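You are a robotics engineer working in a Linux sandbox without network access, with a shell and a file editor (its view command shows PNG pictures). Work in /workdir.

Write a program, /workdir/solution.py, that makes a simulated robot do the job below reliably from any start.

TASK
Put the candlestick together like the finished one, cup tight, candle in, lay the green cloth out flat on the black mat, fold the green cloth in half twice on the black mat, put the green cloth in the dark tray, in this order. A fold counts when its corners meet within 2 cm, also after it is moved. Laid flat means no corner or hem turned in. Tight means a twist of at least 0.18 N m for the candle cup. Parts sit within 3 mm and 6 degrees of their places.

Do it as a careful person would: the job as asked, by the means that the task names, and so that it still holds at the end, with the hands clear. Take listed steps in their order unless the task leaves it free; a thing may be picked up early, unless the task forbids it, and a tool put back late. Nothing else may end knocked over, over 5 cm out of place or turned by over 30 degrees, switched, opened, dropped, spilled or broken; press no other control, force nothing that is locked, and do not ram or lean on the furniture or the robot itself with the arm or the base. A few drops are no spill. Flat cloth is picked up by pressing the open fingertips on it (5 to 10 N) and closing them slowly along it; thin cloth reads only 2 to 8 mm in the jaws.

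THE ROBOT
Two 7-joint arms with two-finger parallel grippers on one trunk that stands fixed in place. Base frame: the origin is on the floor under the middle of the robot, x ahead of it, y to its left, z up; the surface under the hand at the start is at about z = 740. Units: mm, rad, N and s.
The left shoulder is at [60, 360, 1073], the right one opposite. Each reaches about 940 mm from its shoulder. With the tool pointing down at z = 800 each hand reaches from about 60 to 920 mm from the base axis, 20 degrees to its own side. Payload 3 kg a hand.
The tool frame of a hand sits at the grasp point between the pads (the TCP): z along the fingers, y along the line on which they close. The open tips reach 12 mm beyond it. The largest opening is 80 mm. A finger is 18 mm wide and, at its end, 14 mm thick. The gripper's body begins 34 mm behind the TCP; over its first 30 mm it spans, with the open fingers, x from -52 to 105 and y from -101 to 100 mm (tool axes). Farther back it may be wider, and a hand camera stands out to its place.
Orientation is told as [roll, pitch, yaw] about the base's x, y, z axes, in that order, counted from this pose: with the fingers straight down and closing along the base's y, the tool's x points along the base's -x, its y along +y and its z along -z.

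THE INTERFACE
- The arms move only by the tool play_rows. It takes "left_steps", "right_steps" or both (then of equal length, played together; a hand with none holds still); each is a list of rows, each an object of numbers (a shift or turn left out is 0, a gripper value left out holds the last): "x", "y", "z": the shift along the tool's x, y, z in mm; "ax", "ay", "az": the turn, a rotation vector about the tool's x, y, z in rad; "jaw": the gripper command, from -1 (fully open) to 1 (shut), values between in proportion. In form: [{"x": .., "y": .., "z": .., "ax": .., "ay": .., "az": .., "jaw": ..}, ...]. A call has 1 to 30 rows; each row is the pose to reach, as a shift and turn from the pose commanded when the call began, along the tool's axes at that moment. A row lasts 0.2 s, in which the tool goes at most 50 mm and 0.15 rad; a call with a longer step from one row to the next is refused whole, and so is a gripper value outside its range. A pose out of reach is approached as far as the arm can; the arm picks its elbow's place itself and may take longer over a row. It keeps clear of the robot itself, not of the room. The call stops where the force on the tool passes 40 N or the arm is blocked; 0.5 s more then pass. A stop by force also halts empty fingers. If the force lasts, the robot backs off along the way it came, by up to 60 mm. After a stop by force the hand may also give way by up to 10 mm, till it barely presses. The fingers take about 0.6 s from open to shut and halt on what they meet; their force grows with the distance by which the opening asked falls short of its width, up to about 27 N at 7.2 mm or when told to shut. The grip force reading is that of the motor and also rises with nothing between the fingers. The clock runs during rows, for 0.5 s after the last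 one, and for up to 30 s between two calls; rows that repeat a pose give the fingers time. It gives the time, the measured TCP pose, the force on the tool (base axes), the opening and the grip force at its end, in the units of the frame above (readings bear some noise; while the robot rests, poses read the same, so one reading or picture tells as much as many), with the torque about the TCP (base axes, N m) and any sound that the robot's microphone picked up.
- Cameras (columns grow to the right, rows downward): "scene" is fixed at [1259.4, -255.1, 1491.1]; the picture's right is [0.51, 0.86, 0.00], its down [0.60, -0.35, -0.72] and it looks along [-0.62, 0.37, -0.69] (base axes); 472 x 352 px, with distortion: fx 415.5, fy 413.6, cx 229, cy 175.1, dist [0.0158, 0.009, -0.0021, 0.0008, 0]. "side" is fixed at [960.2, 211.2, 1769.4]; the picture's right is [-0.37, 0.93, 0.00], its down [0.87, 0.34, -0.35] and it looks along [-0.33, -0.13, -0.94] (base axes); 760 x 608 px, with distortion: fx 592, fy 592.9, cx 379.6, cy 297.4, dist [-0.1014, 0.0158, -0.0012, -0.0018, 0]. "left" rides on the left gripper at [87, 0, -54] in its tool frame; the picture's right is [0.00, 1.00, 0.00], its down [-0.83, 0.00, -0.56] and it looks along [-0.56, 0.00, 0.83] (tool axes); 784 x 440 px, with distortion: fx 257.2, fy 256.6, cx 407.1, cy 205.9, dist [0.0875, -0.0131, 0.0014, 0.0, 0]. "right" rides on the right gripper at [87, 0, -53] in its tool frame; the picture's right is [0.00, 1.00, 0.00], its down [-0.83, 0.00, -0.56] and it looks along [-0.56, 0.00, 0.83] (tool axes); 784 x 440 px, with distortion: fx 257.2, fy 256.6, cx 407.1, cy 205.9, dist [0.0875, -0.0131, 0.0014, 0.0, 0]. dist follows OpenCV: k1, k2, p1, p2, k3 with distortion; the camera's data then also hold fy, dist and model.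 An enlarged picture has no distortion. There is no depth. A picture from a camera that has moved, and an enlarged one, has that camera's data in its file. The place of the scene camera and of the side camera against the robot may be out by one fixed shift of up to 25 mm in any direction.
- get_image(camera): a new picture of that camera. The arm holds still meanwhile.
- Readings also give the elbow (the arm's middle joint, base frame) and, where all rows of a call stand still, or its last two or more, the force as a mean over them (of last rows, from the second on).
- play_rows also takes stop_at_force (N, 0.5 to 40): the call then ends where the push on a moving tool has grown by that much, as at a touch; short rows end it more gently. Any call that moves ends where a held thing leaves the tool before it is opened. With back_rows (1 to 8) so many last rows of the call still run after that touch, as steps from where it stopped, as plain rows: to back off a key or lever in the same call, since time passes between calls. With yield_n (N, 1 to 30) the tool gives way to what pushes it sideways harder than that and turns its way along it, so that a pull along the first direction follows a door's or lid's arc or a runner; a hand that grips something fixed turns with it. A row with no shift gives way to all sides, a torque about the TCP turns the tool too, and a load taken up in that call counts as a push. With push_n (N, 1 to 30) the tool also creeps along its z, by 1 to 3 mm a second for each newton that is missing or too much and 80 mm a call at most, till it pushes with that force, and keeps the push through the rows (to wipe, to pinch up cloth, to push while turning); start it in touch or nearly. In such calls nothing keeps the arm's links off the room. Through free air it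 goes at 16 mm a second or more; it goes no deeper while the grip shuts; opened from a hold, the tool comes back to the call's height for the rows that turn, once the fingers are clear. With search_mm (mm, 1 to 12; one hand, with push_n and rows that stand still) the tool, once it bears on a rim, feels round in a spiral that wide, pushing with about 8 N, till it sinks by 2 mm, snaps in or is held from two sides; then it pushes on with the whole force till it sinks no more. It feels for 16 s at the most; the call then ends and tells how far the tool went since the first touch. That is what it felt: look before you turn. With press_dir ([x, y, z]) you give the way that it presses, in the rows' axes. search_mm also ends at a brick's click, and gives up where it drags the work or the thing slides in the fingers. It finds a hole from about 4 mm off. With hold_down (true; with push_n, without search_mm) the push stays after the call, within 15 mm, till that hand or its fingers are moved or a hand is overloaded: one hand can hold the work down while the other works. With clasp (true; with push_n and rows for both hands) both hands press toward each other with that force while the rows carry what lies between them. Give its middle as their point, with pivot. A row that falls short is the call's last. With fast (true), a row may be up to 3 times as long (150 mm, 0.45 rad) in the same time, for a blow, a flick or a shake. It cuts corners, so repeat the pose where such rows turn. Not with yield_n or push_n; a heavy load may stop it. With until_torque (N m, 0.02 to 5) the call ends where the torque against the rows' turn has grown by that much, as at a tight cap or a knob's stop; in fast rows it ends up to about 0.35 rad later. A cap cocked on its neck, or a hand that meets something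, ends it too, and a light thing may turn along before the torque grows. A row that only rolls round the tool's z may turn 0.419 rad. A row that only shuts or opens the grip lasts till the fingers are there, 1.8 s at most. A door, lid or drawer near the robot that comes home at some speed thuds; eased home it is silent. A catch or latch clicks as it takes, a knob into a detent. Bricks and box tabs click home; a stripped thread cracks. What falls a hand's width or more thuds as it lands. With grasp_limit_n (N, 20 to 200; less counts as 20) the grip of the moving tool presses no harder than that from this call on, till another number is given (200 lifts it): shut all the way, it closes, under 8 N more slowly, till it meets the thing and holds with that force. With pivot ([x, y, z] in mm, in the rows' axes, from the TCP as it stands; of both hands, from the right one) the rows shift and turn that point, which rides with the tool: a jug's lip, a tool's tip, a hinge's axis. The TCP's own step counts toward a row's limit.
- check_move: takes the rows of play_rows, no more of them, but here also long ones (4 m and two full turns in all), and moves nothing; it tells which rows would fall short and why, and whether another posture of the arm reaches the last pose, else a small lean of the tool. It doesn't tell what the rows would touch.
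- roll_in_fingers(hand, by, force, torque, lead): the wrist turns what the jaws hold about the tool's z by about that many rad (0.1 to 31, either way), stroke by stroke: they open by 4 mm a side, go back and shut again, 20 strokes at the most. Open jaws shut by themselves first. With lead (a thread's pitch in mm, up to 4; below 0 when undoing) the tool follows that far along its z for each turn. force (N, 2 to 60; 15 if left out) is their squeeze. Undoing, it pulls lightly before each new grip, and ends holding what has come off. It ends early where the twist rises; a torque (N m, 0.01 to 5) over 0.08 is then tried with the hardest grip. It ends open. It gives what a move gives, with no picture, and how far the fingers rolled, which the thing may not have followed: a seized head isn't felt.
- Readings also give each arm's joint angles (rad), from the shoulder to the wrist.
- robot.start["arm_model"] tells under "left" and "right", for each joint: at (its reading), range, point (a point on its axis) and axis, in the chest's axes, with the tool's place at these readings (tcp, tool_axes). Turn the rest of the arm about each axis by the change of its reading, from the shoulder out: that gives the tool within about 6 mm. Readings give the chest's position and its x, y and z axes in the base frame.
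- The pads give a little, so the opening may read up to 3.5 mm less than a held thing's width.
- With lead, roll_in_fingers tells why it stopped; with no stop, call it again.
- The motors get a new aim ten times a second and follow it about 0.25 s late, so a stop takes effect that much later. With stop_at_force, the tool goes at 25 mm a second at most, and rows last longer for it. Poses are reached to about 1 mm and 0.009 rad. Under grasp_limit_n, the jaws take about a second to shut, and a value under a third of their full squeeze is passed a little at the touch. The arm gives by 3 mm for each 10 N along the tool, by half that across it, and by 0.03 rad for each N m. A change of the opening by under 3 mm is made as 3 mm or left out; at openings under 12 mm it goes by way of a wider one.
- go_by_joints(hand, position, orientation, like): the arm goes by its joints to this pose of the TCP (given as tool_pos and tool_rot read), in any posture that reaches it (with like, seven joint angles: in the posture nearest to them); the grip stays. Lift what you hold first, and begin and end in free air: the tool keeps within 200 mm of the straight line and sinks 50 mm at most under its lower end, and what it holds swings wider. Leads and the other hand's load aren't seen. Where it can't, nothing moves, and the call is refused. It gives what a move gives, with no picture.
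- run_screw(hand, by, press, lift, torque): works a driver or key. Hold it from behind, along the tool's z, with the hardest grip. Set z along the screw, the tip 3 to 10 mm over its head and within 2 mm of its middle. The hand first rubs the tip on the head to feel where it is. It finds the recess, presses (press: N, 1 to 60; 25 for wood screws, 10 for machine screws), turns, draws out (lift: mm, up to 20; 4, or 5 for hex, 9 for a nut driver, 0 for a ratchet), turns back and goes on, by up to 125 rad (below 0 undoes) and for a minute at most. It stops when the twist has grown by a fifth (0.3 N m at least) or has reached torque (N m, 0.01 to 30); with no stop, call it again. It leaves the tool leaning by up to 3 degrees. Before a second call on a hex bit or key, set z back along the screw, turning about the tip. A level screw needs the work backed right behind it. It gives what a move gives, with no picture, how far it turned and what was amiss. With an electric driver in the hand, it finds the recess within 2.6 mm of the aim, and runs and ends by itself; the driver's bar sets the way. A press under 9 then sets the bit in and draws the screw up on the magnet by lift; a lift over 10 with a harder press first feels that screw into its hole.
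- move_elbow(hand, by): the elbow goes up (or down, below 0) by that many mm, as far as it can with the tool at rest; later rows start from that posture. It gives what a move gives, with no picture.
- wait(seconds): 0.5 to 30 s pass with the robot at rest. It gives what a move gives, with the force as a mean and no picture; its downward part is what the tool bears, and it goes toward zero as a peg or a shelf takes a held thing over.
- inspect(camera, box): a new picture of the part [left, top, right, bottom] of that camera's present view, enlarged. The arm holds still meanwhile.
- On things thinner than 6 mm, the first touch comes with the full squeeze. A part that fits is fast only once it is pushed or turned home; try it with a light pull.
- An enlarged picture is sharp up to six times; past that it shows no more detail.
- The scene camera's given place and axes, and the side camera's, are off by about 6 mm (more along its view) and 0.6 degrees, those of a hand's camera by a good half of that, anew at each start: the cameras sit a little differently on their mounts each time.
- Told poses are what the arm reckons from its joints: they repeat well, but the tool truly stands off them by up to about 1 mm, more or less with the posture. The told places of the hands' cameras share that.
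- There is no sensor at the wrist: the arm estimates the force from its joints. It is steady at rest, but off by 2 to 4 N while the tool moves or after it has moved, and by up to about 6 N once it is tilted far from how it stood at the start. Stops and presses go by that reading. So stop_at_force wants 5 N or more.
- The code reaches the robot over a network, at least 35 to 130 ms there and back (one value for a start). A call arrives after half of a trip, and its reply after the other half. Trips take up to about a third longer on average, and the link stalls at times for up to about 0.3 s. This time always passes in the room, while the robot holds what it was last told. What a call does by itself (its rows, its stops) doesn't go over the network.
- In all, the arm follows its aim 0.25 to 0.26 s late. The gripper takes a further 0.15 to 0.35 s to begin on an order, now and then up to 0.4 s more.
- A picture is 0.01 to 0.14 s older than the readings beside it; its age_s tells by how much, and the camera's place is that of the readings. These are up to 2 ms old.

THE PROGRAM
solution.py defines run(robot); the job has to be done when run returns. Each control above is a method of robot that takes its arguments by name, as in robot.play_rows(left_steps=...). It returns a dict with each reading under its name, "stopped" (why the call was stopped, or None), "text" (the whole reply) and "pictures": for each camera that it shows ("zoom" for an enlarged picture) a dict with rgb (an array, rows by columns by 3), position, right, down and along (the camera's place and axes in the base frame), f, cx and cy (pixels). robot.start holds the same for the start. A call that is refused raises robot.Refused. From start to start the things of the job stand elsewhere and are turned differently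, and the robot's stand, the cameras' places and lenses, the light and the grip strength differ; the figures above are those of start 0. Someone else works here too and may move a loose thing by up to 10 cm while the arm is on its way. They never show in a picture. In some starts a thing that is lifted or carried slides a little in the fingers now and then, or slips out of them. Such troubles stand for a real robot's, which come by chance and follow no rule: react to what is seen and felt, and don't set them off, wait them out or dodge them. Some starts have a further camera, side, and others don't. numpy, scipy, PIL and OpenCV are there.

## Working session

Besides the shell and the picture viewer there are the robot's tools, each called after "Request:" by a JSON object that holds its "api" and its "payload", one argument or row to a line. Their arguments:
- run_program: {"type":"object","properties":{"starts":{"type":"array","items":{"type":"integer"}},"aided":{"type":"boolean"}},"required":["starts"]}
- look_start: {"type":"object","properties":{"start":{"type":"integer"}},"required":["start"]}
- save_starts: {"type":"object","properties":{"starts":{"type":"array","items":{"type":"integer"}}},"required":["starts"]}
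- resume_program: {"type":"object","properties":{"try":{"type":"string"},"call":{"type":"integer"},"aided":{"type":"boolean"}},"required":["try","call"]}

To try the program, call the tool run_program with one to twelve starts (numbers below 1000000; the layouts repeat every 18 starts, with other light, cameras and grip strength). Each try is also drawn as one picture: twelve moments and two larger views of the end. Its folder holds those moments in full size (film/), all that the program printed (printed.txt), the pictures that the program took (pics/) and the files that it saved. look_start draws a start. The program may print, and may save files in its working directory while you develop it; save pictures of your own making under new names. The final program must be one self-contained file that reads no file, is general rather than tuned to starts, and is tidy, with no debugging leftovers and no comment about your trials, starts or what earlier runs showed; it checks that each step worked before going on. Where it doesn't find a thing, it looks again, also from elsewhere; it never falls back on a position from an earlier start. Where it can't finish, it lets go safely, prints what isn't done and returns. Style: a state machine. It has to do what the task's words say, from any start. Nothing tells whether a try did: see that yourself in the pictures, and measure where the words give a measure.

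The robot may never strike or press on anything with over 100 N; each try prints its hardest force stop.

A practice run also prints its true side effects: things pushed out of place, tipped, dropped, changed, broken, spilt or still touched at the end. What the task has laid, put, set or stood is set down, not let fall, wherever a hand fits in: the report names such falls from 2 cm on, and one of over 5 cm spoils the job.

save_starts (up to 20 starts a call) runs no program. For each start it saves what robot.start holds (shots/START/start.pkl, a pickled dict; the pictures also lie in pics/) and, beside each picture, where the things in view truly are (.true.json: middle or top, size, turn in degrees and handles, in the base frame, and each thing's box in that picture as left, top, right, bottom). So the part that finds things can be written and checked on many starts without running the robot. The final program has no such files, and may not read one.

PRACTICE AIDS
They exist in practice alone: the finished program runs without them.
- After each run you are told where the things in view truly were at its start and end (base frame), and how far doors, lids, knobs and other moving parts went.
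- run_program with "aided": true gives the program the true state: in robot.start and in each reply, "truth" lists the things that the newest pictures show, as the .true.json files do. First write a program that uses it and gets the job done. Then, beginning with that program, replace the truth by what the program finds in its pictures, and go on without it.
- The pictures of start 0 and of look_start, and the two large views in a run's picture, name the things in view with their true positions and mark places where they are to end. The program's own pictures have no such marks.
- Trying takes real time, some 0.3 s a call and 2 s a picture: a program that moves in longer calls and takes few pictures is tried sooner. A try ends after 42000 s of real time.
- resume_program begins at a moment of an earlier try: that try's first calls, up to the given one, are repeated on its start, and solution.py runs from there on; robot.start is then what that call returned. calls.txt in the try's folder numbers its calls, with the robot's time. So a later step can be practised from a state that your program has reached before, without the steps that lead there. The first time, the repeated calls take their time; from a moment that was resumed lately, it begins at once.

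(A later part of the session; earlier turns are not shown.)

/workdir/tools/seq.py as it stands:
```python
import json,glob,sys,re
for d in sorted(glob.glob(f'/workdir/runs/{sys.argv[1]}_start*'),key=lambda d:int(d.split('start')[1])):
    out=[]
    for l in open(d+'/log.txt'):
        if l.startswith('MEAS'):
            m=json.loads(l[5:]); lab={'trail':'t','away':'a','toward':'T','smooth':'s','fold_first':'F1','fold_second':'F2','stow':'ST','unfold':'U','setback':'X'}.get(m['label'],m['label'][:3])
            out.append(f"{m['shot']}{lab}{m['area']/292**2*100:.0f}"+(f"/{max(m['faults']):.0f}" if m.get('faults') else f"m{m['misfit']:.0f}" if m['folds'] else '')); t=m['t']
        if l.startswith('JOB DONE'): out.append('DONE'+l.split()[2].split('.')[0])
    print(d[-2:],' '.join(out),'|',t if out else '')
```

```bash
cd /workdir; tail -c +28900 src/70_cloth.py; cat dev/full.py dev/dbg.py; cat tools/build.py
```

```text
       corners = np.array(shape.corners())
        middle, away = corners.mean(0), unit(corners[[1, 2]].sum(0) - corners[[0, 3]].sum(0))
        self.take_arch(middle + away * next(d for d in range(200) if not shape.covers(middle + d * away)), away)
        ridge = arms.aim["left"].point - arms.aim["right"].point
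        middle, span = (arms.aim["right"].point + ridge / 2)[:2], norm(ridge) + 2.0
        level = np.array([0.04, 0.04 + self.ARCH_LEANS[1] - min(math.asin(ridge[2] / norm(ridge)), 0.3)])
        across, end = way(math.pi / 2), bench.mat.centre + [-24.0, 50.0]
        while reach_left("right", self.astride(end + [26.0, 0.0], 15.0, across, span, level)["right"]) < 6.0:
            end -= [0.0, 4.0]
        out = np.array([self.before_table, end[1]])
        self.carry_both([self.astride(middle, height, away, span) for height in (80.0, 180.0)], 20.0)
        turning = [self.astride(middle + share * (out - middle), 185.0, way(angle_of(away) * (1 - share) + share * math.pi / 2),
                                span, level + min(2.0 - 2.0 * share, 1.0) * (self.ARCH_LEANS - level))
                   for share in (0.25, 0.5, 0.75, 1.0)]
        self.carry_both(turning, 25.0)
        stops = ((out, 75.0), (out + [90.0, 0.0], 55.0), (end, 32.0), (end + [24.0, 0.0], 30.0))
        for apart in (0.0, 0.1, 0.2):
            lines = [self.astride(place, height, across, span, level + apart) for place, height in stops]
            if arms.can_follow({hand: [poses[hand] for poses in lines] for hand in HANDS}):
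                break
        self.carry_both(lines[:-1], 20.0)
        self.lay_ridge()

    def standing_up(self, shape):
        """By how many mm the packet's free corner reaches farther out in a slanting view than it does from above:
        a layer that stands up there shows beyond the others."""
        bench, (free, _, apex, _) = self.bench, shape.corners()
        outward = unit(free - apex)
        yaw = wrap(angle_of(outward) + math.pi / 2) - math.pi / 2
        pose = self.reaching("left", at(free - 143.0 * outward, bench.mat_z + 176.0), yaw)
        bench.cruise("left", pose, width=80.0)
        view = self.arms.zoom("left", at(free, bench.mat_z) + 70.0 * SQUARE)
        slanting = Shape.seen_in(view, bench.mat_z + 4.0, free)
        return 0.0 if slanting is None else (slanting.outline @ outward).max() - (shape.outline @ outward).max()

    def stow(self, shape):
        """The left hand takes the packet by its apex and draws it low over the rim; hanging, its layers would part."""
        bench, tray = self.bench, self.bench.tray
        free, _, apex, _ = shape.corners()
        inward, diagonal = unit(free - apex), unit(tray.axes.sum(0))
        grip = self.left_grip(apex + (self.OPENING / 2 - self.OUTSIDE) * inward, inward, self.OPENING)
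        self.pinch({"left": grip}, 20.0)
        start, yaw = grip.pose.point[:2], grip.pose.yaw + wrap(angle_of(-diagonal) - angle_of(inward))
        stops = [(tray.place(place), height, turn) for place, height, turn in self.INTO_TRAY]
        if tray.outside(start) > 0.0:
            stops.insert(0, ((start + tray.place([-30.0, -110.0])) / 2, 50.0, 0.6))
        else:
            stops = stops[-1:]
        self.carry({"left": [self.reaching("left", at(place, bench.mat_z + height), yaw + turn)
                             for place, height, turn in stops]}, 15.0)
        self.release(["left"], z=bench.table_z + TRAY_FLOOR, hover=16.0, widest=24.0, stroke=at(14.0 * diagonal, 10.0))
def cloth_report(job,spy,label):
    s=job.shape; t=spy.truth.get('green cloth',{}); P,g=s.meeting_points(); sides=np.linalg.norm(P-np.roll(P,-1,0),axis=1)
    log('MEAS',json.dumps(dict(label=label,n=spy.n,shot=_shots[0],t=spy.clock,folds=job.folds,sides=sides.round(1).tolist(),gaps=g.round(1).tolist(),area=round(s.area),pts=P.round(1).tolist(),misfit=round(s.misfit(job.SIZES[job.folds]),1),faults=s.corner_faults().round(1).tolist() if s.area>.9*292**2 else None,corners=t.get('own_corners'),open=t.get('lies_open'))))
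import json
def watched(robot):
    spy=Spy(robot); job=Job(spy); watch_stick(spy,job.stick); watch_cloth(spy); last=['']
    su=job.cloth.standing_up
    def su2(s): r=su(s); log('STANDING',round(r,1)); return r
    job.cloth.standing_up=su2
    def hook(name):
        f=getattr(job,name)
        def g():
            log('STATE',name,'t',spy.clock,'rt',round(_time.time()-_T0))
            try: r=f()
            except Exception as e:
                log('SETBACK',name,e,'' if isinstance(e,Setback) else _tb.format_exc()); last[0]='setback'; raise
            if name=='survey': b=job.bench; log('mat',b.mat,{h:np.r_[e[:3],e[3:]*1000] for h,e in b.arms.camera_error.items()}); log('table',b.table_z,b.tray)
            if name in('judge_open_cloth','judge_strip','judge_packet'): cloth_report(job,spy,last[0])
            elif name!='put_cloth_down': last[0]=name if name!='spread' else 'trail' if not job.cloth.areas else 'toward' if job.cloth.turn_over else 'away'
            job.cloth.label=last[0]
            return r
        setattr(job,name,g)
    for s in State:
        if s is not State.END: hook(s.name.lower())
    return spy,job
def run(robot):
    spy,job=watched(robot); attempt=job.attempt; wins=[0]
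    def again(state):
        new=attempt(state); rt=_time.time()-_T0
        if new is State.END and all(job.done.values()):
            log('JOB DONE',spy.clock); print('DONE',spy.clock)
            if rt<BUDGET-1800: job.near_misses=0; return State.UNFOLD
        if new in(State.SPREAD,State.UNFOLD) and rt>BUDGET: return State.END
        return new
    job.attempt=again
    try: job.run()
    except Exception: log(_tb.format_exc()); print(_tb.format_exc()[-300:])
BUDGET=8000
_shots=[0]
def top_picture(spy,view,shape,label,z):
    t=spy.truth.get('green cloth',{}); L=CLOTH_SIDE
    log(label,'area',round(shape.area/L/L,2),'truth',t.get('own_corners'),t.get('lies_open')); r=Rectangle.around(shape.outline); log('RECT',_shots[0]+1,spy.n,r.centre,r.size,round(r.yaw,2),round(shape.area/r.size.prod(),3),'top',t.get('top_z'))
    im=np.ascontiguousarray(view.sample(at(shape.grid.xy,z)))
    px=lambda p:tuple(int(q) for q in (np.asarray(p)[:2]-shape.grid.low)[::-1])
    tips=shape.tips()
    for p in tips: cv2.circle(im,px(p.point),7,(255,0,0))
    for p in t.get('own_corners',[]): cv2.drawMarker(im,px(p),(255,0,255),cv2.MARKER_TILTED_CROSS,7)
    im=np.ascontiguousarray(im[::-1,::-1][110:-110,110:-110])
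    for p in tips:
        if p.likeness>0.4: u,v=px(p.point); cv2.putText(im,f'{p.likeness*10:.0f}',(549-u+6,549-v+6),0,0.6,(255,255,0),2)
    cv2.putText(im,f"{label} {shape.area/L/L:.2f} {t.get('lies_open')} #{spy.n}",(3,20),0,0.7,(255,255,0),2)
    _shots[0]+=1; cv2.imwrite(f'top_{_shots[0]:02d}.png',im[:,:,::-1])
def watch_cloth(spy):
    init=Shape.__init__
    def keep(self,view,z,*a): self.view=view; self.z=z; init(self,view,z,*a)
    Shape.__init__=keep
    def wrapm(name,after):
        f=getattr(ClothWork,name)
        def g(self,*a,**k):
            log('>',name,*[x for x in a if isinstance(x,(str,float))]); r=f(self,*a,**k); after(self,a,r); return r
        setattr(ClothWork,name,g)
    wrapm('look',lambda s,a,r: (top_picture(spy,r.view,r,getattr(s,'label',''),r.z),setattr(s,'label','again')))
    wrapm('pinch',lambda s,a,r: log('pinched',{h:(s.arms.width(h),g.pose.point[:2],g.inward,round(g.pose.yaw,1)) for h,g in a[0].items()}))
    wrapm('stretch',lambda s,a,r: log('span',round(r)))
    wrapm('close_on',lambda s,a,r: log('closed',{h:(s.arms.width(h),s.arms.reading[h+'_gripper_force']) for h in a[0]}))
def quick_survey(b):
    a=b.arms
    views=[a.view(a.reading['pictures'][h],h) for h in HANDS]
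    b.mat=find_mat(views,b.table_z); c=b.mat.centre
    b.park('left','right')
    for p in [b.overhead('left',c+[-15,20]),Pose(at(c+[-60,230],1060),-1.57)]:
        b.cruise('left',p); views.append(a.look('left'))
    b.park('left')
    for p in [Pose(at(c+[-130,-130],1060),0),Pose(at(c+[-20,-170],1060),1.57),b.overhead('right',c+[-15,-20])]:
        b.cruise('right',p); views.append(a.look('right'))
    b.mat,a.camera_error=fit_mat_and_cameras(views,b.mat,b.table_z)
    log('mat',b.mat,{h:np.r_[e[:3],e[3:]*1000] for h,e in a.camera_error.items()})
    b.note_tray(Rectangle(c+[-5,310],np.array([225.,225]),0)); b.top=b.grid.xy[...,0]>560
def clear_foot(b,spy,foot):
    a=b.arms; S=np.array([612.,b.mat.centre[1]-435]); y=0.3
    b.cruise('right',Pose(at(foot,1060),y),width=30); a.move('right',Pose(at(foot,866),y)); a.jaws(0,'right')
    a.move('right',Pose(at(foot,1000),y),Pose(at(S,1000),y),Pose(at(S,872),y),step=30); a.move('right',Pose(at(S,866),y),step=3); a.jaws(40,'right'); b.rise('right')
    b.standing['foot']=[(S,46,26),(S,4,141)]
def side_shot(spy,b,name,pts):
    a=b.arms; b.park('right'); p=np.mean(pts,0)
    b.cruise('left',Pose(at(p+[-215,0],1060),-math.pi,(0.45,0)),width=80); a.move('left',Pose(at(p+[-125,0],810),-math.pi,(0.45,0)))
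    v=a.zoom('left',np.r_[at(pts,740),at(pts,790)]); cv2.imwrite(f'side_{name}.png',v.rgb[:,:,::-1]); b.rise('left')
import sys,glob
parts=sorted(glob.glob('/workdir/src/*.py'))+[f'/workdir/dev/{a}.py' for a in sys.argv[1:]]
s=''.join(open(p).read().rstrip('\n')+'\n\n\n' for p in parts).rstrip('\n')+'\n'
compile(s,'solution.py','exec')
open('/workdir/solution.py','w').write(s); print(len(s.split('\n')),'lines')

import symtable,builtins
_src=open('/workdir/solution.py').read(); _t=symtable.symtable(_src,'s','exec')
_top={s.get_name() for s in _t.get_symbols() if s.is_assigned() or s.is_imported() or s.is_namespace()}|set(dir(builtins))
def _walk(t):
    for s in t.get_symbols():
        if s.is_referenced() and s.is_global() and s.get_name() not in _top: print('UNDEFINED',s.get_name(),'in',t.get_name())
    for c in t.get_children(): _walk(c)
_walk(_t)
if 'run' not in _top: print('NO run')
```

```bash
cd /workdir; head -c 29500 src/60_candlestick.py
```

```text
# ---------------------------------------------------------------------------------------------------------------
# The candlestick
# ---------------------------------------------------------------------------------------------------------------

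@dataclass
class Grasp:
    pose: Pose
    opening: float
    width: float  # that the fingers should find
    righting: np.ndarray = dataclasses.field(default_factory=lambda: np.zeros(2))  # the lean it can take off a part
    merit: float = 0.0
    room: float = 0.0


class CandlestickWork:
    """Stands the foot clear of the mat and builds on it, all with the right hand."""

    SEAT = {BALL: 28.0, STEM: 54.0, COLLAR: 104.0, PAN: 120.0, CUP: 131.0, CANDLE: 146.0}  # over the table
    LOOK = 215.0  # the TCP's height over the table when it locates a part
    PALM = 31.0  # the rod may reach this far into the hand
    THREAD = 24.0  # the cup turns this far before it begins to get tight
    CUP_TRAVEL = 4.0  # and sinks so much meanwhile
    SLID = 24.0  # a held part may have slid so far down in the fingers
    PRESS = 20.0  # on the cup: it lets the foot stand a twist of 0.3 N m before it turns along
    TWIST = 0.21

    def __init__(self, bench):
        self.bench, self.arms = bench, bench.arms
        self.stances = {}  # of the foot and the loose parts
        self.stack = []  # what is on the foot
        self.held = None
        self.load = np.zeros((0, 3))  # the held part's rings, in the tool frame
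        self.width = 0.0
        self.over_foot = None  # the part that would land on the foot if it slipped now
        self.foot_placed = False
        self.close_error = np.zeros(3)  # what the camera errs by at close range, in its own axes
        self.screwed = 0.0
        self.tight = False

    @property
    def hand(self):
        return self.arms.aim["right"]

    def holds(self):
        return abs(self.arms.width("right") - self.width) < 3.0

    def check_hold(self):
        if self.held and not self.holds():
            raise Setback("the " + self.held.name + " slipped out of the fingers")

    def move(self, *poses, **options):
        stopped = self.arms.move("right", *poses, **options)
        self.check_hold()
        if stopped:
            raise Setback("the right hand was stopped")

    # Where the parts are -----------------------------------------------------------------------------------------

    def shape(self, part):
        """The foot's outline takes in the brass that is on it."""
        steps = list(part.profile)
        for upper in [upper for upper in self.stack if part is FOOT and upper.colour is brass]:
            seat = self.SEAT[upper] + self.CUP_TRAVEL * max(0.0, 1.0 - self.screwed / self.THREAD) * (upper is CUP)
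            raised = [(seat + height, radius) for height, radius in upper.profile]
            steps += [step for step in raised if step[0] >= steps[-1][0] and step != steps[-1]]
        return dataclasses.replace(part, profile=tuple(steps))

    def note(self, part, place, lean=(0.0, 0.0)):
        """Keep a part's stance, and the room that it takes up."""
        stance = self.stances[part] = Stance(self.shape(part), self.bench.spot(place), lean)
        if stance.tilt:
            top = stance.points[..., 2].max() - self.bench.table_z
            heights = np.linspace(0.2, 0.8, math.ceil(part.height / 15.0)) * part.height
            self.bench.standing[part.name] = [(stance.on_axis(height)[:2], part.radius + 2.0, top) for height in heights]
            return
        profile = stance.part.profile
        cylinders = [(max(low[1], high[1]), high[0]) for low, high in zip(profile, profile[1:])]
        if part is FOOT:
            cylinders += [(ROD_RADIUS, ROD_TOP)] + [(CANDLE.radius, self.SEAT[CANDLE] + WICK_TOP)] * (CANDLE in self.stack)
        if part is CANDLE:
            cylinders.append((2.0, WICK_TOP))
        self.bench.standing[part.name] = [(stance.place, radius, top) for radius, top in cylinders
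                                          if not any(wider >= radius and taller > top for wider, taller in cylinders)]

    def forget(self, part):
        self.stances.pop(part, None)
        self.bench.standing.pop(part.name, None)

    def find(self):
        """Look for the foot and the loose parts, also from other places if need be."""
        wanted = {self.shape(part): part for part in PARTS if part not in self.stack}
        for shift in ((0.0, 0.0), (0.0, 130.0), (-30.0, -60.0)):
            found = find_parts(self.bench.look_beside_mat(shift), list(wanted), self.bench.table_z, self.bench.taken)
            for shape, stance in found.items():
                self.note(wanted[shape], stance.place, stance.lean)
            missing = [part for shape, part in wanted.items() if shape not in found]
            if not missing:
                self.over_foot = None
                return
        if missing != [self.over_foot]:
            raise Setback("not to be seen: " + ", ".join(part.name for part in missing))
        self.seat(self.over_foot)

    def sight(self, part, reach, any_way_up=False):
        """Locate a part in an enlarged picture from where the hand is.  Tells how far off it was."""
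        stance = self.stances[part]
        view = self.arms.zoom("right", stance.points.reshape(-1, 1, 3) + (reach + 5.0) * SQUARE)
        view.position = view.position - self.arms.lens("right").axes @ self.close_error
        fit, seen = (locate_any_way_up([view], stance.part, stance.spot, reach) if any_way_up
                     else locate([view], stance, reach))
        if fit < (0.33 if part is FOOT else 0.45):
            raise Setback("the " + part.name + " is not where it was")
        self.note(part, seen.place, seen.lean)
        return norm(seen.place - stance.place)

    def sight_from_above(self, part, pose):
        for _ in range(3):
            before = self.stances[part].place
            self.travel(pose)
            if self.sight(part, 14.0, True) < 5.0:
                return
            pose = pose.moved(at(self.stances[part].place - before, 0.0))
        raise Setback("the " + part.name + " does not stay in its place")

    def true_up_camera(self):
        """Seen from opposite sides the foot must be in one place: that tells the camera's error at this range."""
        views = []
        here = Pose(self.stances[FOOT].spot + self.LOOK * UP, self.hand.yaw)
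        turned = [here.turned(turn) for turn in (-math.pi, math.pi, -2.5, 2.5)]
        for pose in (here, max(turned, key=lambda pose: yaw_allowed("right", pose))):
            self.sight_from_above(FOOT, pose)
            views.append((self.stances[FOOT].place, self.arms.pose("right").axes))
        (first, first_axes), (second, second_axes) = views
        error = np.linalg.solve((first_axes - second_axes)[:2, :2], first - second)
        if norm(error) < 4.0:
            shift = at(second_axes[:2, :2] @ error, 0.0)
            self.close_error += self.arms.lens("right").axes.T @ shift
            self.note(FOOT, second - shift[:2])

    # Choosing a grasp --------------------------------------------------------------------------------------------

    def leaning_poses(self, point, ahead, tilts, opening):
        """Poses that lean one way and close level on a point, raised a little if the table demands it."""
        ground = self.bench.spot(point)[2]
        highest = max(point[2], ground + 10.0) + 7.5
        low = heading("right", point) + YAW_RANGE["right"][0]
        for flip, tilt in itertools.product((0.0, math.pi), tilts):
            pose = Pose(point, low + (ahead + flip - low) % (2 * math.pi), tilt * way(ahead))
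            pose = pose.at_height(max(point[2], self.bench.resting(pose, opening, ground, 1.2).point[2]))
            if pose.point[2] < highest and yaw_allowed("right", pose) and reach_left("right", pose) >= 0.0:
                yield pose

    def standing_grasps(self, stance):
        """From straight above if the arm reaches that far, else leaning outward as little as may be."""
        part, out = stance.part, heading("right", stance.place)
        point = stance.on_axis(part.grip)
        poses = [Pose(point, out + turn) for turn in np.arange(*YAW_RANGE["right"], 0.17)]
        if reach_left("right", poses[0]) < 6.0:
            poses = [pose.moved(at(-4.0 * pose.lean, 0.0)) for turn in (0.0, -0.2, 0.2, -0.45, 0.45)
                     for pose in self.leaning_poses(point, out + turn, np.arange(0.1, 0.82, 0.05), 40.0)]
        return [Grasp(pose, part.width + spare, part.width, merit=0.2 * spare + 6.0 * min(pose.axes[2, 0], 0.0)
                      - (0.5 * norm(pose.lean) or 0.8 * abs(pose.yaw - self.hand.yaw)))
                for pose in poses for spare in (20.0, 12.0)]

    def fallen_grasps(self, stance):
        """Best across the axis and leaning toward the bottom, for then the hand can right the part by leaning back."""
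        part, bottom = stance.part, angle_of(stance.lean)
        height, width = part.waist
        if stance.tilt > 3.0:
            ways = [(angle, height, width, 0.0, True) for angle in np.arange(0.0, 6.2, 0.39)]
        else:
            ways = [(bottom + back + skew, height, width, skew, not skew and (part.reversible or not back))
                    for back in (0.0, math.pi) for skew in (0.0, -0.4, 0.4, -0.75, 0.75)]
            ways += [(bottom + side, part.height / 2, part.height, 0.2, False)
                     for side in (-ON_SIDE, ON_SIDE) if part.height < 60.0]
        grasps = []
        for ahead, height, width, skew, rights in ways:
            opening = min(width + 16.0 + 0.6 * part.height * abs(skew), 80.0)
            tilts = (0.0, 0.2, 0.4, 0.6, 0.8) + (0.44, 0.47, 0.5, 0.53, 0.56, 0.7, 0.85) * rights
            for pose in self.leaning_poses(stance.on_axis(height), ahead, tilts, opening):
                turn = self.righting(stance, pose, way(ahead), opening) if rights else 0.0
                merit = 9.0 * turn - 6.0 * abs(skew) - max(norm(pose.lean), turn - norm(pose.lean))
                grasps.append(Grasp(pose, opening, width, turn * way(ahead), merit))
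        return grasps

    def righting(self, stance, pose, ahead, opening):
        """How much of a quarter turn the hand can give a part and still set it down; nought if too little."""
        load = (stance.points - pose.point) @ pose.axes
        for turn in np.arange(min(stance.tilt, ON_SIDE), ON_SIDE - stance.part.slack - 0.01, -0.04):
            after = Pose(np.zeros(3), pose.yaw, pose.lean - turn * ahead)
            if self.bench.resting(after, opening, after.place(load)[..., 2].min(), 1.0).point[2] <= 0.0:
                return turn
        return 0.0

    def grasps(self, stance, ignore=()):
        """The grasps of a part, best first: with room all round."""
        grasps = self.fallen_grasps(stance) if stance.tilt else self.standing_grasps(stance)
        for grasp in grasps:
            grasp.room = self.bench.room_for("right", grasp.pose, grasp.opening, (stance.part.name, *ignore))
            grasp.merit += (min(grasp.room, 14.0) - 30.0 * (grasp.room < 4.0)
                            + 0.3 * min(reach_left("right", grasp.pose), 10.0))
        return sorted(grasps, key=lambda grasp: -grasp.merit)

    def room_to_grasp(self, stance, ignore=()):
        return next((grasp.room for grasp in self.grasps(stance, ignore)), -math.inf)

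    # Moving the parts --------------------------------------------------------------------------------------------

    def travel(self, goal, opening=None):
        """Up, across and down to a pose, no higher than is needed to keep the hand and its load clear of things."""
        bench, start = self.bench, self.hand
        width = max(self.arms.width("right"), opening or 0.0)
        load = self.load.reshape(-1, 3)[::2]
        count = math.ceil(max(norm((goal.point - start.point)[:2]) / 25.0, start.angle_to(goal) / 0.25)) + 1
        level = max(start.point[2], goal.point[2])
        for z in [*np.arange(level, bench.table_z + bench.CRUISE, 25.0), max(level, bench.table_z + bench.CRUISE)]:
            across = [start.blend(goal, share).at_height(z) for share in np.linspace(0.0, 1.0, count + 1)]
            swept = (np.r_[hand_points(pose, width), forearm_points("right", pose), pose.place(load)] for pose in across)
            if all(bench.room(points) >= 12.0 and points[:, 2].min() > bench.table_z + 10.0 for points in swept):
                break
        step = 32.0 if self.held else 40.0
        path = [drawn_in("right", pose.at_height(z), 0.0) for pose in (start, goal)] + [goal]
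        if abs(goal.yaw - start.yaw) > 0.6 and norm(path[1].point - path[0].point) < 8.0:
            self.move(path.pop(0), step=step, width=opening)
            self.arms.roll("right", goal.yaw - self.hand.yaw)
        moves = [pose for before, pose in zip([self.hand] + path, path)
                 if norm(pose.point - before.point) + pose.angle_to(before) > 1e-3]
        if moves:
            self.move(*moves, step=step, width=opening)

    def choose_grasp(self, part):
        for grasp in self.grasps(self.stances[part])[:12]:
            above = grasp.pose.moved(UP * 60.0)
            if grasp.room >= 2.0 and (not self.stances[part].tilt or self.arms.can_follow({"right": [above, grasp.pose]})):
                return grasp
        raise Setback("there is no room to grasp the " + part.name)

    def look_pose(self, part, grasp):
        """From where the camera sees a part well, on the way to a grasp."""
        pose, table_z = grasp.pose, self.bench.table_z
        upright = Pose(at(pose.point, table_z + self.LOOK), pose.yaw)
        if reach_left("right", upright) > 6.0:
            return upright
        return pose.at_height(table_z + self.bench.CRUISE).moved(at(-250.0 * pose.lean, 0.0))

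    def pick(self, part):
        """Look at the part from above and once more from close by, then take it."""
        arms = self.arms
        before, grasp = self.stances[part], self.choose_grasp(part)
        arms.jaws(grasp.opening, "right")
        self.sight_from_above(part, self.look_pose(part, grasp))
        stance = self.stances[part]
        if stance.tilt or before.tilt or norm(stance.place - before.place) > 3.0:
            grasp = self.choose_grasp(part)
        else:
            grasp.pose = grasp.pose.moved(stance.spot - before.spot)
        top = stance.points[..., 2].max() if stance.tilt else stance.spot[2] + {FOOT: ROD_TOP, CANDLE: WICK_TOP}.get(part, part.height)
        self.travel(grasp.pose.at_height(self.hand.point[2]), grasp.opening)
        self.move(grasp.pose.at_height(top + TIP + 12.0))
        if self.sight(part, 8.0) > 4.5:
            raise Setback("the " + part.name + " was moved")
        arms.move("right", grasp.pose, step=5.0, stop_at_force=9.0)
        if self.hand.point[2] > grasp.pose.point[2] + 2.5:
            raise Setback("the fingers came down on something")
        if not grasp.pose.lean.any() and not stance.tilt:
            arms.centre("right", np.zeros(3), stance.place)
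        arms.jaws(0.0, "right", grasp_limit_n=200.0)
        self.width = arms.width("right")
        if not -4.0 < self.width - grasp.width < (18.0 if stance.tilt else 4.0):
            self.let_go(grasp.opening)
            raise Setback("the fingers missed the " + part.name)
        pose = arms.pose("right")
        gripped = stance.on_axis(part.waist[0] if stance.tilt else part.grip)
        self.held, self.load = part, (stance.points - pose.point) @ pose.axes
        self.load[..., 1] -= pose.axes[:, 1] @ (gripped - pose.point)
        self.forget(part)
        self.move(self.hand.moved(UP * 12.0), step=12.0)
        return grasp

    def over(self, place, height, pose=None):
        """The pose, turned like a given one or the present one, that has the held part at a height over a place."""
        low, high = heading("right", place) + np.array(YAW_RANGE["right"])
        pose = pose or self.hand.swung(np.clip(self.hand.yaw, low - 0.05, high + 0.05) - self.hand.yaw)
        points = self.load @ pose.axes.T
        return pose.to(self.bench.spot(place) + height * UP - at(points.mean((0, 1)), points[..., 2].min()))

    def let_go(self, opening):
        self.arms.jaws(opening, "right")
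        self.held, self.load = None, np.zeros((0, 3))
        self.arms.move("right", self.hand.moved(UP * 30.0), step=15.0)
        self.move(self.hand.at_height(max(self.hand.point[2] + 20.0, self.bench.table_z + self.LOOK)))

    def lean_of_load(self, pose):
        """The held part's lean, were the hand in this pose."""
        bottom = unit(pose.axes @ (self.load[0] - self.load[-1]).mean(0))
        bottom *= -1.0 if self.held.reversible and bottom[2] > 0.7 else 1.0
        tilt = math.acos(np.clip(-bottom[2], -1.0, 1.0))
        nearest = min((0.0, *self.held.falls), key=lambda rest: abs(rest - tilt) - 0.2 * (rest == 0.0))
        return nearest * way(angle_of(bottom))

    def ways_down(self, turned, fallen, suits, wish, enough):
        """Places for the held part and poses of the hand that fit there, best first."""
        bench, part = self.bench, self.held
        radius = max(part.radius, part.height / 2) + 15.0 if fallen else part.radius
        swings = [turned.swung(angle) for angle in sorted(np.arange(-4.8, 4.9, 0.4), key=abs)] if fallen else [None]
        tried = np.zeros((0, 2))
        for place in bench.free_places(radius, wish, enough):
            near = 480.0 < norm(place - SHOULDER["right"][:2]) < 775.0
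            if not near or np.any(np.linalg.norm(tried - place, axis=1) < 18.0) or not suits(place):
                continue
            tried = np.r_[tried, [place]]
            for pose in (self.over(place, 0.0, swing) for swing in swings):
                outward = pose.lean @ way(heading("right", place)) >= 0.5 * norm(pose.lean) - 0.3
                if (outward and (yaw_allowed("right", pose) or not fallen) and reach_left("right", pose) >= 5.0
                        and bench.room_for("right", pose, min(self.width + 18.0, 80.0)) >= 10.0):
                    yield place, pose

    def set_down(self, righting=(0.0, 0.0), suits=lambda place: True, wish=None, enough=45.0):
        """Put the held part down where it can be grasped well, having turned it toward upright as told."""
        part, arms = self.held, self.arms
        shoulder = SHOULDER["right"][:2]
        turned = Pose(self.hand.point, self.hand.yaw, self.hand.lean - righting)
        fallen = bool(norm(righting) or self.lean_of_load(turned).any())
        if wish is None:
            wish = shoulder + (640.0 if fallen else 700.0) * unit(self.hand.point[:2] - shoulder)

        def will_do(place, pose):
            stance = Stance(part, self.bench.spot(place), self.lean_of_load(pose))
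            grasp = next(iter(self.grasps(stance)), None)
            return (grasp and grasp.room >= 10.0 and (not stance.tilt or grasp.righting.any())
                    and (not fallen or arms.can_follow({"right": [pose.moved(UP * 60.0), pose]})))

        options = list(itertools.islice(self.ways_down(turned, fallen, suits, wish, enough), 60))
        if not options:
            raise Setback("there is no free place for the " + part.name)
        place, pose = next((option for option in options if will_do(*option)), options[0])
        self.travel(self.over(place, self.SLID, pose))
        arms.move("right", self.over(place, 4.0), step=5.0, stop_at_force=9.0)
        arms.move("right", self.over(place, -1.5), step=1.5, stop_at_force=6.0)
        self.note(part, arms.pose("right").place(self.load).mean((0, 1)), self.lean_of_load(self.hand))
        self.let_go(min(self.width + 18.0, 80.0))
        if fallen:
            self.find()

    def clear_way(self, part):
        """Where there is no room to grasp a part, move aside another that is in the way, or else drag it free."""
        stance = self.stances[part]
        room = self.room_to_grasp(stance)
        if room >= 4.0:
            return
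        for other in [other for other in self.stances if other not in (part, FOOT)]:
            if self.room_to_grasp(stance, (other.name,)) >= 4.0 and self.room_to_grasp(self.stances[other]) >= 2.0:
                grasp = self.grasps(stance, (other.name,))[0]
                taken = KDTree(hand_points(grasp.pose, grasp.opening)[:, :2])
                self.set_down(self.pick(other).righting, lambda place: taken.query(place)[0] > other.radius + 30.0)
                return
        if room < 2.0 and part is not FOOT:
            self.drag_free(part)

    def pressing_poses(self, stance):
        """The roomiest poses that have the lowest edge of the shut fingertips on top of a part."""
        bench, top = self.bench, at(stance.place, stance.points[..., 2].max())
        out, rated = heading("right", top), []
        leans = [tilt * way(out + aside) for tilt in (0.3, 0.55, 0.8, 1.0) for aside in (0.0, -0.6, 0.6)]
        for lean, turn in itertools.product([np.zeros(2)] + leans, np.arange(*YAW_RANGE["right"], 0.3)):
            tips = hand_points(Pose(np.zeros(3), out + turn, lean), 0.0, slice(2))
            pose = Pose(top - tips[tips[:, 2] < tips[:, 2].min() + 1.0].mean(0), out + turn, lean)
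            if reach_left("right", pose) > 2.0 and bench.resting(pose, 0.0, bench.mat_z).point[2] < pose.point[2]:
                rated.append((bench.room_for("right", pose, 0.0, (stance.part.name,)), pose))
        rated.sort(key=lambda pair: 12.0 * norm(pair[1].lean) - min(pair[0], 15.0))
        return [pose for room, pose in rated if room >= 3.0][:8]

    def way_out(self, stance):
        """A short stroke that takes a part to where it can be grasped, and the pose in which it begins."""
        bench, ignore, poses = self.bench, (stance.part.name,), self.pressing_poses(stance)
        body = stance.points.reshape(-1, 3)[::3]
        for far in (35.0, 60.0, 90.0):
            strokes = [at(np.outer(np.linspace(0.0, far, 6), way(angle)), 0.0) for angle in np.arange(0.0, 6.2, 0.39)]
            rated = [([bench.room(body + step, ignore) for step in steps], steps) for steps in strokes]
            for rooms, steps in sorted(rated, key=lambda pair: -sum(pair[0])):
                goal = Stance(stance.part, stance.spot + steps[-1], stance.lean)
                if (min(rooms[1:]) < min(rooms[0] + 1.0, 3.0) or norm(goal.place - SHOULDER["right"][:2]) > 850.0
                        or not bench.grid.lookup(bench.top, goal.place - [40.0, 0.0], False)):
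                    continue
                pose = next((pose for pose in poses if reach_left("right", pose.moved(steps[-1])) > 0.0 and all(
                    bench.room_for("right", pose.moved(step), 0.0, ignore) >= 3.0 for step in steps)), None)
                if pose and self.room_to_grasp(goal) >= 8.0:
                    return pose, steps[-1]
        raise Setback("the " + stance.part.name + " is hemmed in or out of reach")

    def drag_free(self, part):
        """Press the shut fingers on a part and draw it to where it can be grasped."""
        pose, stroke = self.way_out(self.stances[part])
        self.arms.jaws(0.0, "right")
        self.travel(pose.moved(UP * 15.0))
        self.arms.move("right", pose.moved(-UP * 4.0), step=2.0, stop_at_force=6.0)
        self.arms.move("right", self.hand.moved(stroke), step=5.0, push_n=7.0, press_dir=(-UP @ pose.axes).tolist())
        self.bench.rise("right")
        self.find()

    def take(self, part):
        """Get a part upright into the upright hand, fetching it nearer and righting it first if need be."""
        for _ in range(6):
            self.clear_way(part)
            grasp = self.pick(part)
            if not grasp.pose.lean.any() and not self.lean_of_load(self.hand).any():
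                return
            self.set_down(grasp.righting)
        raise Setback("the " + part.name + " could not be taken upright")

    def put_back(self):
        """After a setback: what the hand still holds is put on the table."""
        if self.held and self.holds():
            self.bench.rise("right")
            self.set_down()
        self.held, self.load = None, np.zeros((0, 3))
        self.arms.jaws(min(self.arms.width("right") + 16.0, 80.0), "right")
        self.bench.rise("right")

    # Building ----------------------------------------------------------------------------------------------------

    def suits_foot(self, place, room=15.0):
        """Whether the finished candlestick would be out of the way of the work on the mat, with room round it."""
        bench = self.bench
        poses = [Pose(at(place, bench.table_z + 140.0), yaw) for yaw in np.arange(0.0, 6.2, 0.7)]
        return (bench.mat.outside(place) > 155.0 + 5.0 * room and place[1] < bench.mat.centre[1]
                and all(bench.room_for("right", pose, 50.0, (FOOT.name,)) >= room for pose in poses))

    def foot_stands_clear(self):
        """Once the collar is on, the foot cannot be carried by its rod any more and has to do where it is."""
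        return self.foot_placed and (COLLAR in self.stack or self.suits_foot(self.stances[FOOT].place, 4.0))

    def stand_foot(self):
        self.take(FOOT)
        self.set_down(suits=self.suits_foot, wish=self.bench.mat.centre + [-150.0, -480.0], enough=20.0)
        self.true_up_camera()
        self.foot_placed = True

    def bottom(self):
        """How high the held part's bottom is over the foot's."""
        return self.arms.pose("right").place(self.load[0].mean(0))[2] - self.stances[FOOT].spot[2]

    def lower(self, entry, end, deep):
        """Lower the held part onto the rod or into the cup, feeling for the way in where it stays on the rim."""
        arms, self.over_foot = self.arms, self.held
        above = entry + self.SLID
        self.sight_from_above(FOOT, self.over(self.stances[FOOT].place, max(self.LOOK - self.held.grip, above)))
        place = self.stances[FOOT].place
        self.move(self.over(place, above), step=30.0)
        arms.move("right", self.over(place, entry + 10.0), step=5.0, stop_at_force=7.0)
        arms.centre("right", self.load[0].mean(0), place)
        if self.sight(FOOT, 6.0) > 3.5:
            raise Setback("the foot was moved")
        self.note(FOOT, place)
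        for feeling in ({}, {}, {"search_mm": 5.0}, {"search_mm": 5.0}):
            arms.move("right", self.hand.moved(UP * (end - self.bottom())), step=4.0, stop_at_force=7.0)
            self.check_hold()
            if self.bottom() < deep:
                return
            arms.play({"right": [self.hand] * 2}, push_n=7.0, **feeling)
        if not self.has_caught():
            raise Setback("the " + self.held.name + " did not go in")

    def has_caught(self):
        """Whether a light pull finds the held part fast on the foot, as when it has slid in the fingers and so is
        deeper than it seems."""
        start = self.hand
        self.arms.move("right", start.moved(UP * 7.0), step=2.0, rest=3)
        caught = self.arms.force("right")[2] < -6.0
        if caught:
            self.arms.move("right", start, step=2.0, stop_at_force=20.0)
        return caught

    def seat(self, part):
        """From now on the part belongs to the foot."""
        self.forget(part)
        self.stack.append(part)
        self.held = self.over_foot = None
        self.note(FOOT, self.stances[FOOT].place)

    def thread(self, part):
        """Slide a part down the rod as far as the hand can follow it."""
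        self.take(part)
        end = max(self.SEAT[part] - 2.0, ROD_TOP - self.PALM - part.grip)
        self.lower(ROD_TOP, end, min(end + 12.0, ROD_TOP - 11.0))
        self.seat(part)
        self.let_go(part.width + 18.0)

    def yaw_range(self):
        return heading("right", self.stances[FOOT].place) + np.array(YAW_RANGE["right"])

    def set_on_cup(self):
        """Set the cup on the rod's thread and give it a first turn."""
        self.take(CUP)
        self.travel(Pose(self.stances[FOOT].spot + self.LOOK * UP, self.yaw_range()[1]))
        self.lower(ROD_TOP, self.SEAT[CUP] - 2.0, ROD_TOP - 3.5)
        self.seat(CUP)
        self.turn_cup(2 * math.pi, self.PRESS)
        self.let_go(CUP.width + 18.0)

    def grip_cup(self):
        """Take the cup anew, with the wrist wound back."""
        arms, high = self.arms, self.yaw_range()[1]
        arms.jaws(CUP.width + 20.0, "right")
        self.sight_from_above(FOOT, Pose(self.stances[FOOT].spot + self.LOOK * UP, high))
        self.move(Pose(self.stances[FOOT].spot + (self.SEAT[CUP] + CUP.grip + 2.0) * UP, high), step=15.0)
        arms.centre("right", np.zeros(3), self.stances[FOOT].place)
        arms.jaws(0.0, "right")
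        if abs(arms.width("right") - CUP.width) > 4.0:
            raise Setback("the fingers missed the cup")

    def turn_cup(self, angle, press):
        """Turn the cup under pressure, no farther than the wrist goes."""
        arms, before = self.arms, self.hand.yaw
        if arms.force("right")[2] < press - 6.0:
            arms.play({"right": [self.hand] * 4}, push_n=press)
        arms.roll("right", max(-angle, self.yaw_range()[0] - before), 0.3, push_n=press)
        self.screwed += before - self.hand.yaw
        self.note(FOOT, self.stances[FOOT].place)

    def twist_cup(self):
        """Turn the cup on in small steps under pressure.  Tells whether the twist shows it to be tight."""
        lowest = self.stances[FOOT].spot[2] + self.SEAT[CUP] + CUP.grip - 8.0
        twists = []
        while self.hand.yaw > self.yaw_range()[0] + 0
```

```bash
cd /workdir; tail -c +29400 src/60_candlestick.py; cat dev/lib.py dev/stick1.py; python tools/seq.py 046
```

```text
.SEAT[CUP] + CUP.grip - 8.0
        twists = []
        while self.hand.yaw > self.yaw_range()[0] + 0.2 and self.hand.point[2] > lowest:
            self.turn_cup(0.2, self.PRESS)
            twists.append(self.arms.twist("right"))
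            if len(twists) >= 5 and np.mean(twists[-5:]) > self.TWIST:
                return True
        return len(twists) >= 3 and np.mean(twists[-3:]) > self.TWIST

    def tighten_cup(self):
        for _ in range(12):
            self.grip_cup()
            if self.screwed < self.THREAD - 0.5:
                self.turn_cup(self.THREAD - self.screwed, 6.0)
            else:
                self.tight = self.twist_cup()
            self.let_go(CUP.width + 20.0)
            if self.tight:
                return
        raise Setback("the cup does not get tight")

    def put_in_candle(self):
        self.take(CANDLE)
        self.lower(self.SEAT[CUP] + CUP.height, self.SEAT[CANDLE] - 2.0, self.SEAT[CANDLE] + 10.0)
        self.arms.play({"right": [self.hand] * 6}, push_n=15.0)
        self.seat(CANDLE)
        self.let_go(CANDLE.width + 18.0)

    def check_candle(self):
        """The candle must be seen standing on the foot's axis, as deep as the cup lets it."""
        hidden = self.SEAT[CUP] + CUP.height - self.SEAT[CANDLE]
        profile = tuple((max(height - hidden, 0.0), radius) for height, radius in CANDLE.profile)
        for yaw in (self.hand.yaw, 0.0, 1.5):
            self.sight_from_above(FOOT, Pose(self.stances[FOOT].spot + self.bench.CRUISE * UP, yaw))
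            seated = Stance(dataclasses.replace(CANDLE, profile=profile),
                            self.stances[FOOT].spot + (self.SEAT[CANDLE] + hidden) * UP)
            fit, seen = locate([self.arms.zoom("right", seated.points.reshape(-1, 1, 3) + 12.0 * SQUARE)], seated, 8.0)
            if fit > 0.4 and norm(seen.place - seated.place) < 4.5:
                return
        self.over_foot = self.stack.pop()
        raise Setback("the candle does not stand in the cup")
import time as _time, sys as _sys, traceback as _tb
STARTS=[[546.9, 179.5, 1081.0], [503.3, 237.9, 984.0], [531.1, 264.3, 994.3], [599.8, 357.1, 1027.2], [628.7, 208.8, 1005.8], [649.5, 241.4, 1083.2], [544.0, 266.3, 1034.1], [646.2, 227.4, 1089.8], [591.4, 168.0, 984.3], [476.9, 203.0, 1015.7], [470.5, 206.8, 1028.1], [578.8, 224.2, 1091.5], [488.5, 215.4, 990.8], [652.1, 199.1, 1008.7], [555.9, 170.2, 1036.3], [479.8, 198.8, 1085.2], [625.7, 274.0, 1054.8], [611.1, 245.1, 990.0]]
def which(robot): return int(np.argmin(np.linalg.norm(np.array(STARTS)-robot.start['left_tool_pos'],axis=1)))
np.set_printoptions(suppress=True,precision=1,linewidth=200)
_T0=_time.time()
def log(*a):
    with open('log.txt','a') as f: print(*a,file=f)
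class Spy:
    def __init__(s,robot):
        s.r=robot; s.start=robot.start; s.Refused=robot.Refused; s.n=0; s.truth={}; s.clock=0; s.note(robot.start)
    def note(s,r):
        if r.get('truth'): s.truth={t['name']:t for t in r['truth']}
    def __getattr__(s,name):
        f=getattr(s.r,name)
        def g(**k):
            s.n+=1; r=f(**k); s.note(r); s.clock=r.get('clock',s.clock)
            opts={a:b for a,b in k.items() if not a.endswith('_steps')}
            line=f'  #{s.n} {name} {opts} t={s.clock} rt={_time.time()-_T0:.0f}'
            for h in HANDS:
                if h+'_steps' in k and h+'_tool_pos' in r: line+=f" |{h[0]} n{len(k[h+'_steps'])} {r[h+'_tool_pos']} {r[h+'_tool_rot']} F{r[h+'_ft_force']} T{r[h+'_torque']} w{r[h+'_width']} g{r[h+'_gripper_force']}"
            extra=[l for l in r['text'].split('\n') if l and not l.startswith(('clock','left_','right_','chest','left joints','right joints'))]
            if name not in('get_image','inspect') and extra: line+=' >> '+' / '.join(extra)[:400]
            log(line); return r
        return g
def resumed(robot):
    spy=Spy(robot)
    if not all(h in robot.start.get('pictures',{}) for h in HANDS):
        pics={h:spy.get_image(camera=h)['pictures'][h] for h in HANDS}
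        spy.start=dict(robot.start,pictures=pics)
    return spy
NAMES={'foot':'candlestick foot','ball':'brass ball','stem':'brass stem','collar':'brass collar','drip pan':'drip pan','cup':'candle cup','candle':'red candle'}
def watch_stick(spy,w):
    global locate,locate_any_way_up
    def wrapfit(inner):
        def spied(views,*a):
            r=inner(views,*a); w.last=r; return r
        return spied
    locate=wrapfit(locate); locate_any_way_up=wrapfit(locate_any_way_up)
    sight=w.sight
    def s2(part,reach,*a):
        g=w.stances[part].place
        try: return sight(part,reach,*a)
        finally:
            f,st=w.last; b=st.place; t=spy.truth.get(NAMES[part.name],{})
            log('SIGHT',spy.n,part.name,len(w.stack),f'z{w.hand.point[2]:.0f} yaw{w.hand.yaw:.2f} fit {f:.2f} at {b[0]:.2f} {b[1]:.2f} moved {b[0]-g[0]:.2f} {b[1]-g[1]:.2f} lean {st.tilt:.2f} {angle_of(st.lean):.2f} truth',t.get('centre'),t.get('tilt'),t.get('yaw'))
    w.sight=s2
    for n in ('pick','set_down','lower','true_up_camera','find','turn_cup','has_caught','drag_free'):
        def g(*a,n=n,f=getattr(w,n),**k):
            log('>',n,getattr(a[0],'name','') if a else ''); r=f(*a,**k)
            log('<',n,f't={spy.clock}',(r.pose.point,round(r.pose.yaw,2),r.pose.lean,r.opening,'room',round(r.room,1),'right',round(norm(r.righting),2),'w',w.width) if n=='pick' else '',
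                round(w.bottom(),1) if n=='lower' else '',(r,round(w.screwed,2),round(w.hand.point[2],1)) if n=='turn_cup' else '',
                ' '.join(f"{p.name}{s.place}"+(f'L{s.tilt:.2f},{angle_of(s.lean):.2f}' if s.tilt else '') for p,s in w.stances.items()) if n=='find' else ''); return r
        setattr(w,n,g)
def begin(spy,b,w):
    for p,st in b.survey().items(): w.note(p,st.place,st.lean)
    log('mat',b.mat,{h:np.r_[e[:3],e[3:]*1000] for h,e in b.arms.camera_error.items()}); log('table',b.table_z,b.tray,'t',spy.clock)
def do(w,steps,most=6):
    fails=0; lost=False
    while steps and fails<most:
        try:
            if lost: w.put_back(); w.find(); lost=False
            steps[0](); steps.pop(0)
        except Setback as e:
            fails+=1; log('SETBACK',e); print('SETBACK',e); lost=True
    return not steps
def all_steps(w): return [w.stand_foot]+[lambda p=p:w.thread(p) for p in (BALL,STEM,COLLAR,PAN)]+[w.set_on_cup,w.tighten_cup,w.put_in_candle]
def side_look(b,w):
    p=w.stances[FOOT].place; b.cruise('right',Pose(at(p+[30,200],1060),-1.45),width=80); b.arms.zoom('right',at(p,740)+rings([(0,60),(260,30)],8)); b.arms.look('right')
60 1jud20 2t31 3a83 4a99/38 5T98/19 6s99/15 7a101/13 8s101/9 9F151m10 10X24m45 11U26 12t29 13a56 14a61 15a84 16T97/30 17a98/24 18a100/18 19s100/13 20T97/19 21s98/16 22X90/48 23X49 24a100/9 25T97/25 26s99/13 27a100/16 28s100/8 29F151m8 30F227m10 31ST27m20 | 1674.0
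61 1jud20 2t30 3a73 4T100/11 5s101/10 6a101/11 7s101/10 8F152m5 9F227m6 10ST27m5 DONE878 11U22 12X22 13t29 14t38 15a66 16t32 17a74 18T96/15 19s96/16 20X92/29 21X48 22a101/4 23F152m7 24F227m4 25ST27m10 DONE1515 | 1515.6
62 1jud21 2t28 3a68 4a82 5t33 6T84 7a93/41 8T98/9 9s99/14 10a99/9 11s99/8 12F152m4 13F226m7 14ST27m7 DONE1157 15U22 16t37 17T33 18a38 19a67 20a90 21s92/40 22T103/8 23F152m7 24F226m6 25ST26m8 DONE1628 | 1628.7
63 1jud20 2t30 3a68 4T99/18 5s100/8 6F152m6 7X49m42 8X49m42 9U28 10t47 11a95/26 12s96/23 13T98/12 14s98/12 15a103/9 16T98/18 17s99/13 18a101/10 19s102/6 20F152m9 21F227m16 22U19 23t25 24t54 25a59 26t33 27a72 28T99/14 29s100/12 30F152m9 31F227m7 32ST27m9 DONE1645 | 1645.6
64 1jud20 2t30 3a60 4T97/19 5s101/4 6F152m7 7F227m6 8ST27m5 9X27m6 10X27m6 11X27m6 12X27m6 13X27m6 14X27m5 15X27m5 16X27m6 | 709.3
65 1jud20 2t29 3a64 4X63 5a46 6t41 7a22 8t39 9a51 10t43 11a60 12a84 13T100/9 14s100/9 15F151m8 16F226m8 17s26m10 18ST27m14 19U21 20t46 21T84 22a91/66 23T100/17 24s101/7 25F152m3 26F235m144 | 1501.1
66 1jud20 2t42 3a99/9 4s100/8 5F152m15 6U26 7t26 8t21 9t26 10t22 11t33 12a50 13a77 14T97/16 15s99/11 16a99/9 17s99/7 18F152m9 19F228m23 20U22 21t29 22t31 23t37 24a88 25T97/15 26s97/14 27a92/29 28s92/28 | 1472.0
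67 1jud20 2t42 3a57 4t41 5a53 6a49 7t37 8a47 9t33 10a89 11T96/18 12a97/14 13s100/10 14T97/34 15s98/22 16a99/14 17s100/8 18F152m17 19U25 20t24 21t39 22T38 23a74 24T94/33 25a99/18 26s99/15 | 1601.7
68 1jud20 2t33 3a73 4T99/14 5s99/12 6a102/12 7T99/16 8s99/12 9a101/15 10s101/13 11T99/17 12s101/8 13F151m6 14F227m7 15ST27m13 16U17 17t43 18a41 19T47 20a99/14 21s99/11 22F151m7 23F226m4 24ST27m11 DONE1407 | 1407.2
69 1jud20 2t33 3a82 4T100/11 5s102/4 6F152m6 7F228m16 8U36 9a40 10a55 11t38 12a41 13a38 14t32 15a78 16T101/8 17s101/9 18a101/6 19F153m7 20F227m10 21ST28m18 22U20 23t18 24t23 25t35 26T55 | 1437.7
70  | 
71 1jud20 2t30 3a50 4T101/9 5s101/10 6a101/8 7F152m3 8F227m6 9ST27m10 10X27m10 11X27m9 12X27m9 13X27m9 14X27m10 15X27m10 16X27m10 17X27m9 | 793.1
```

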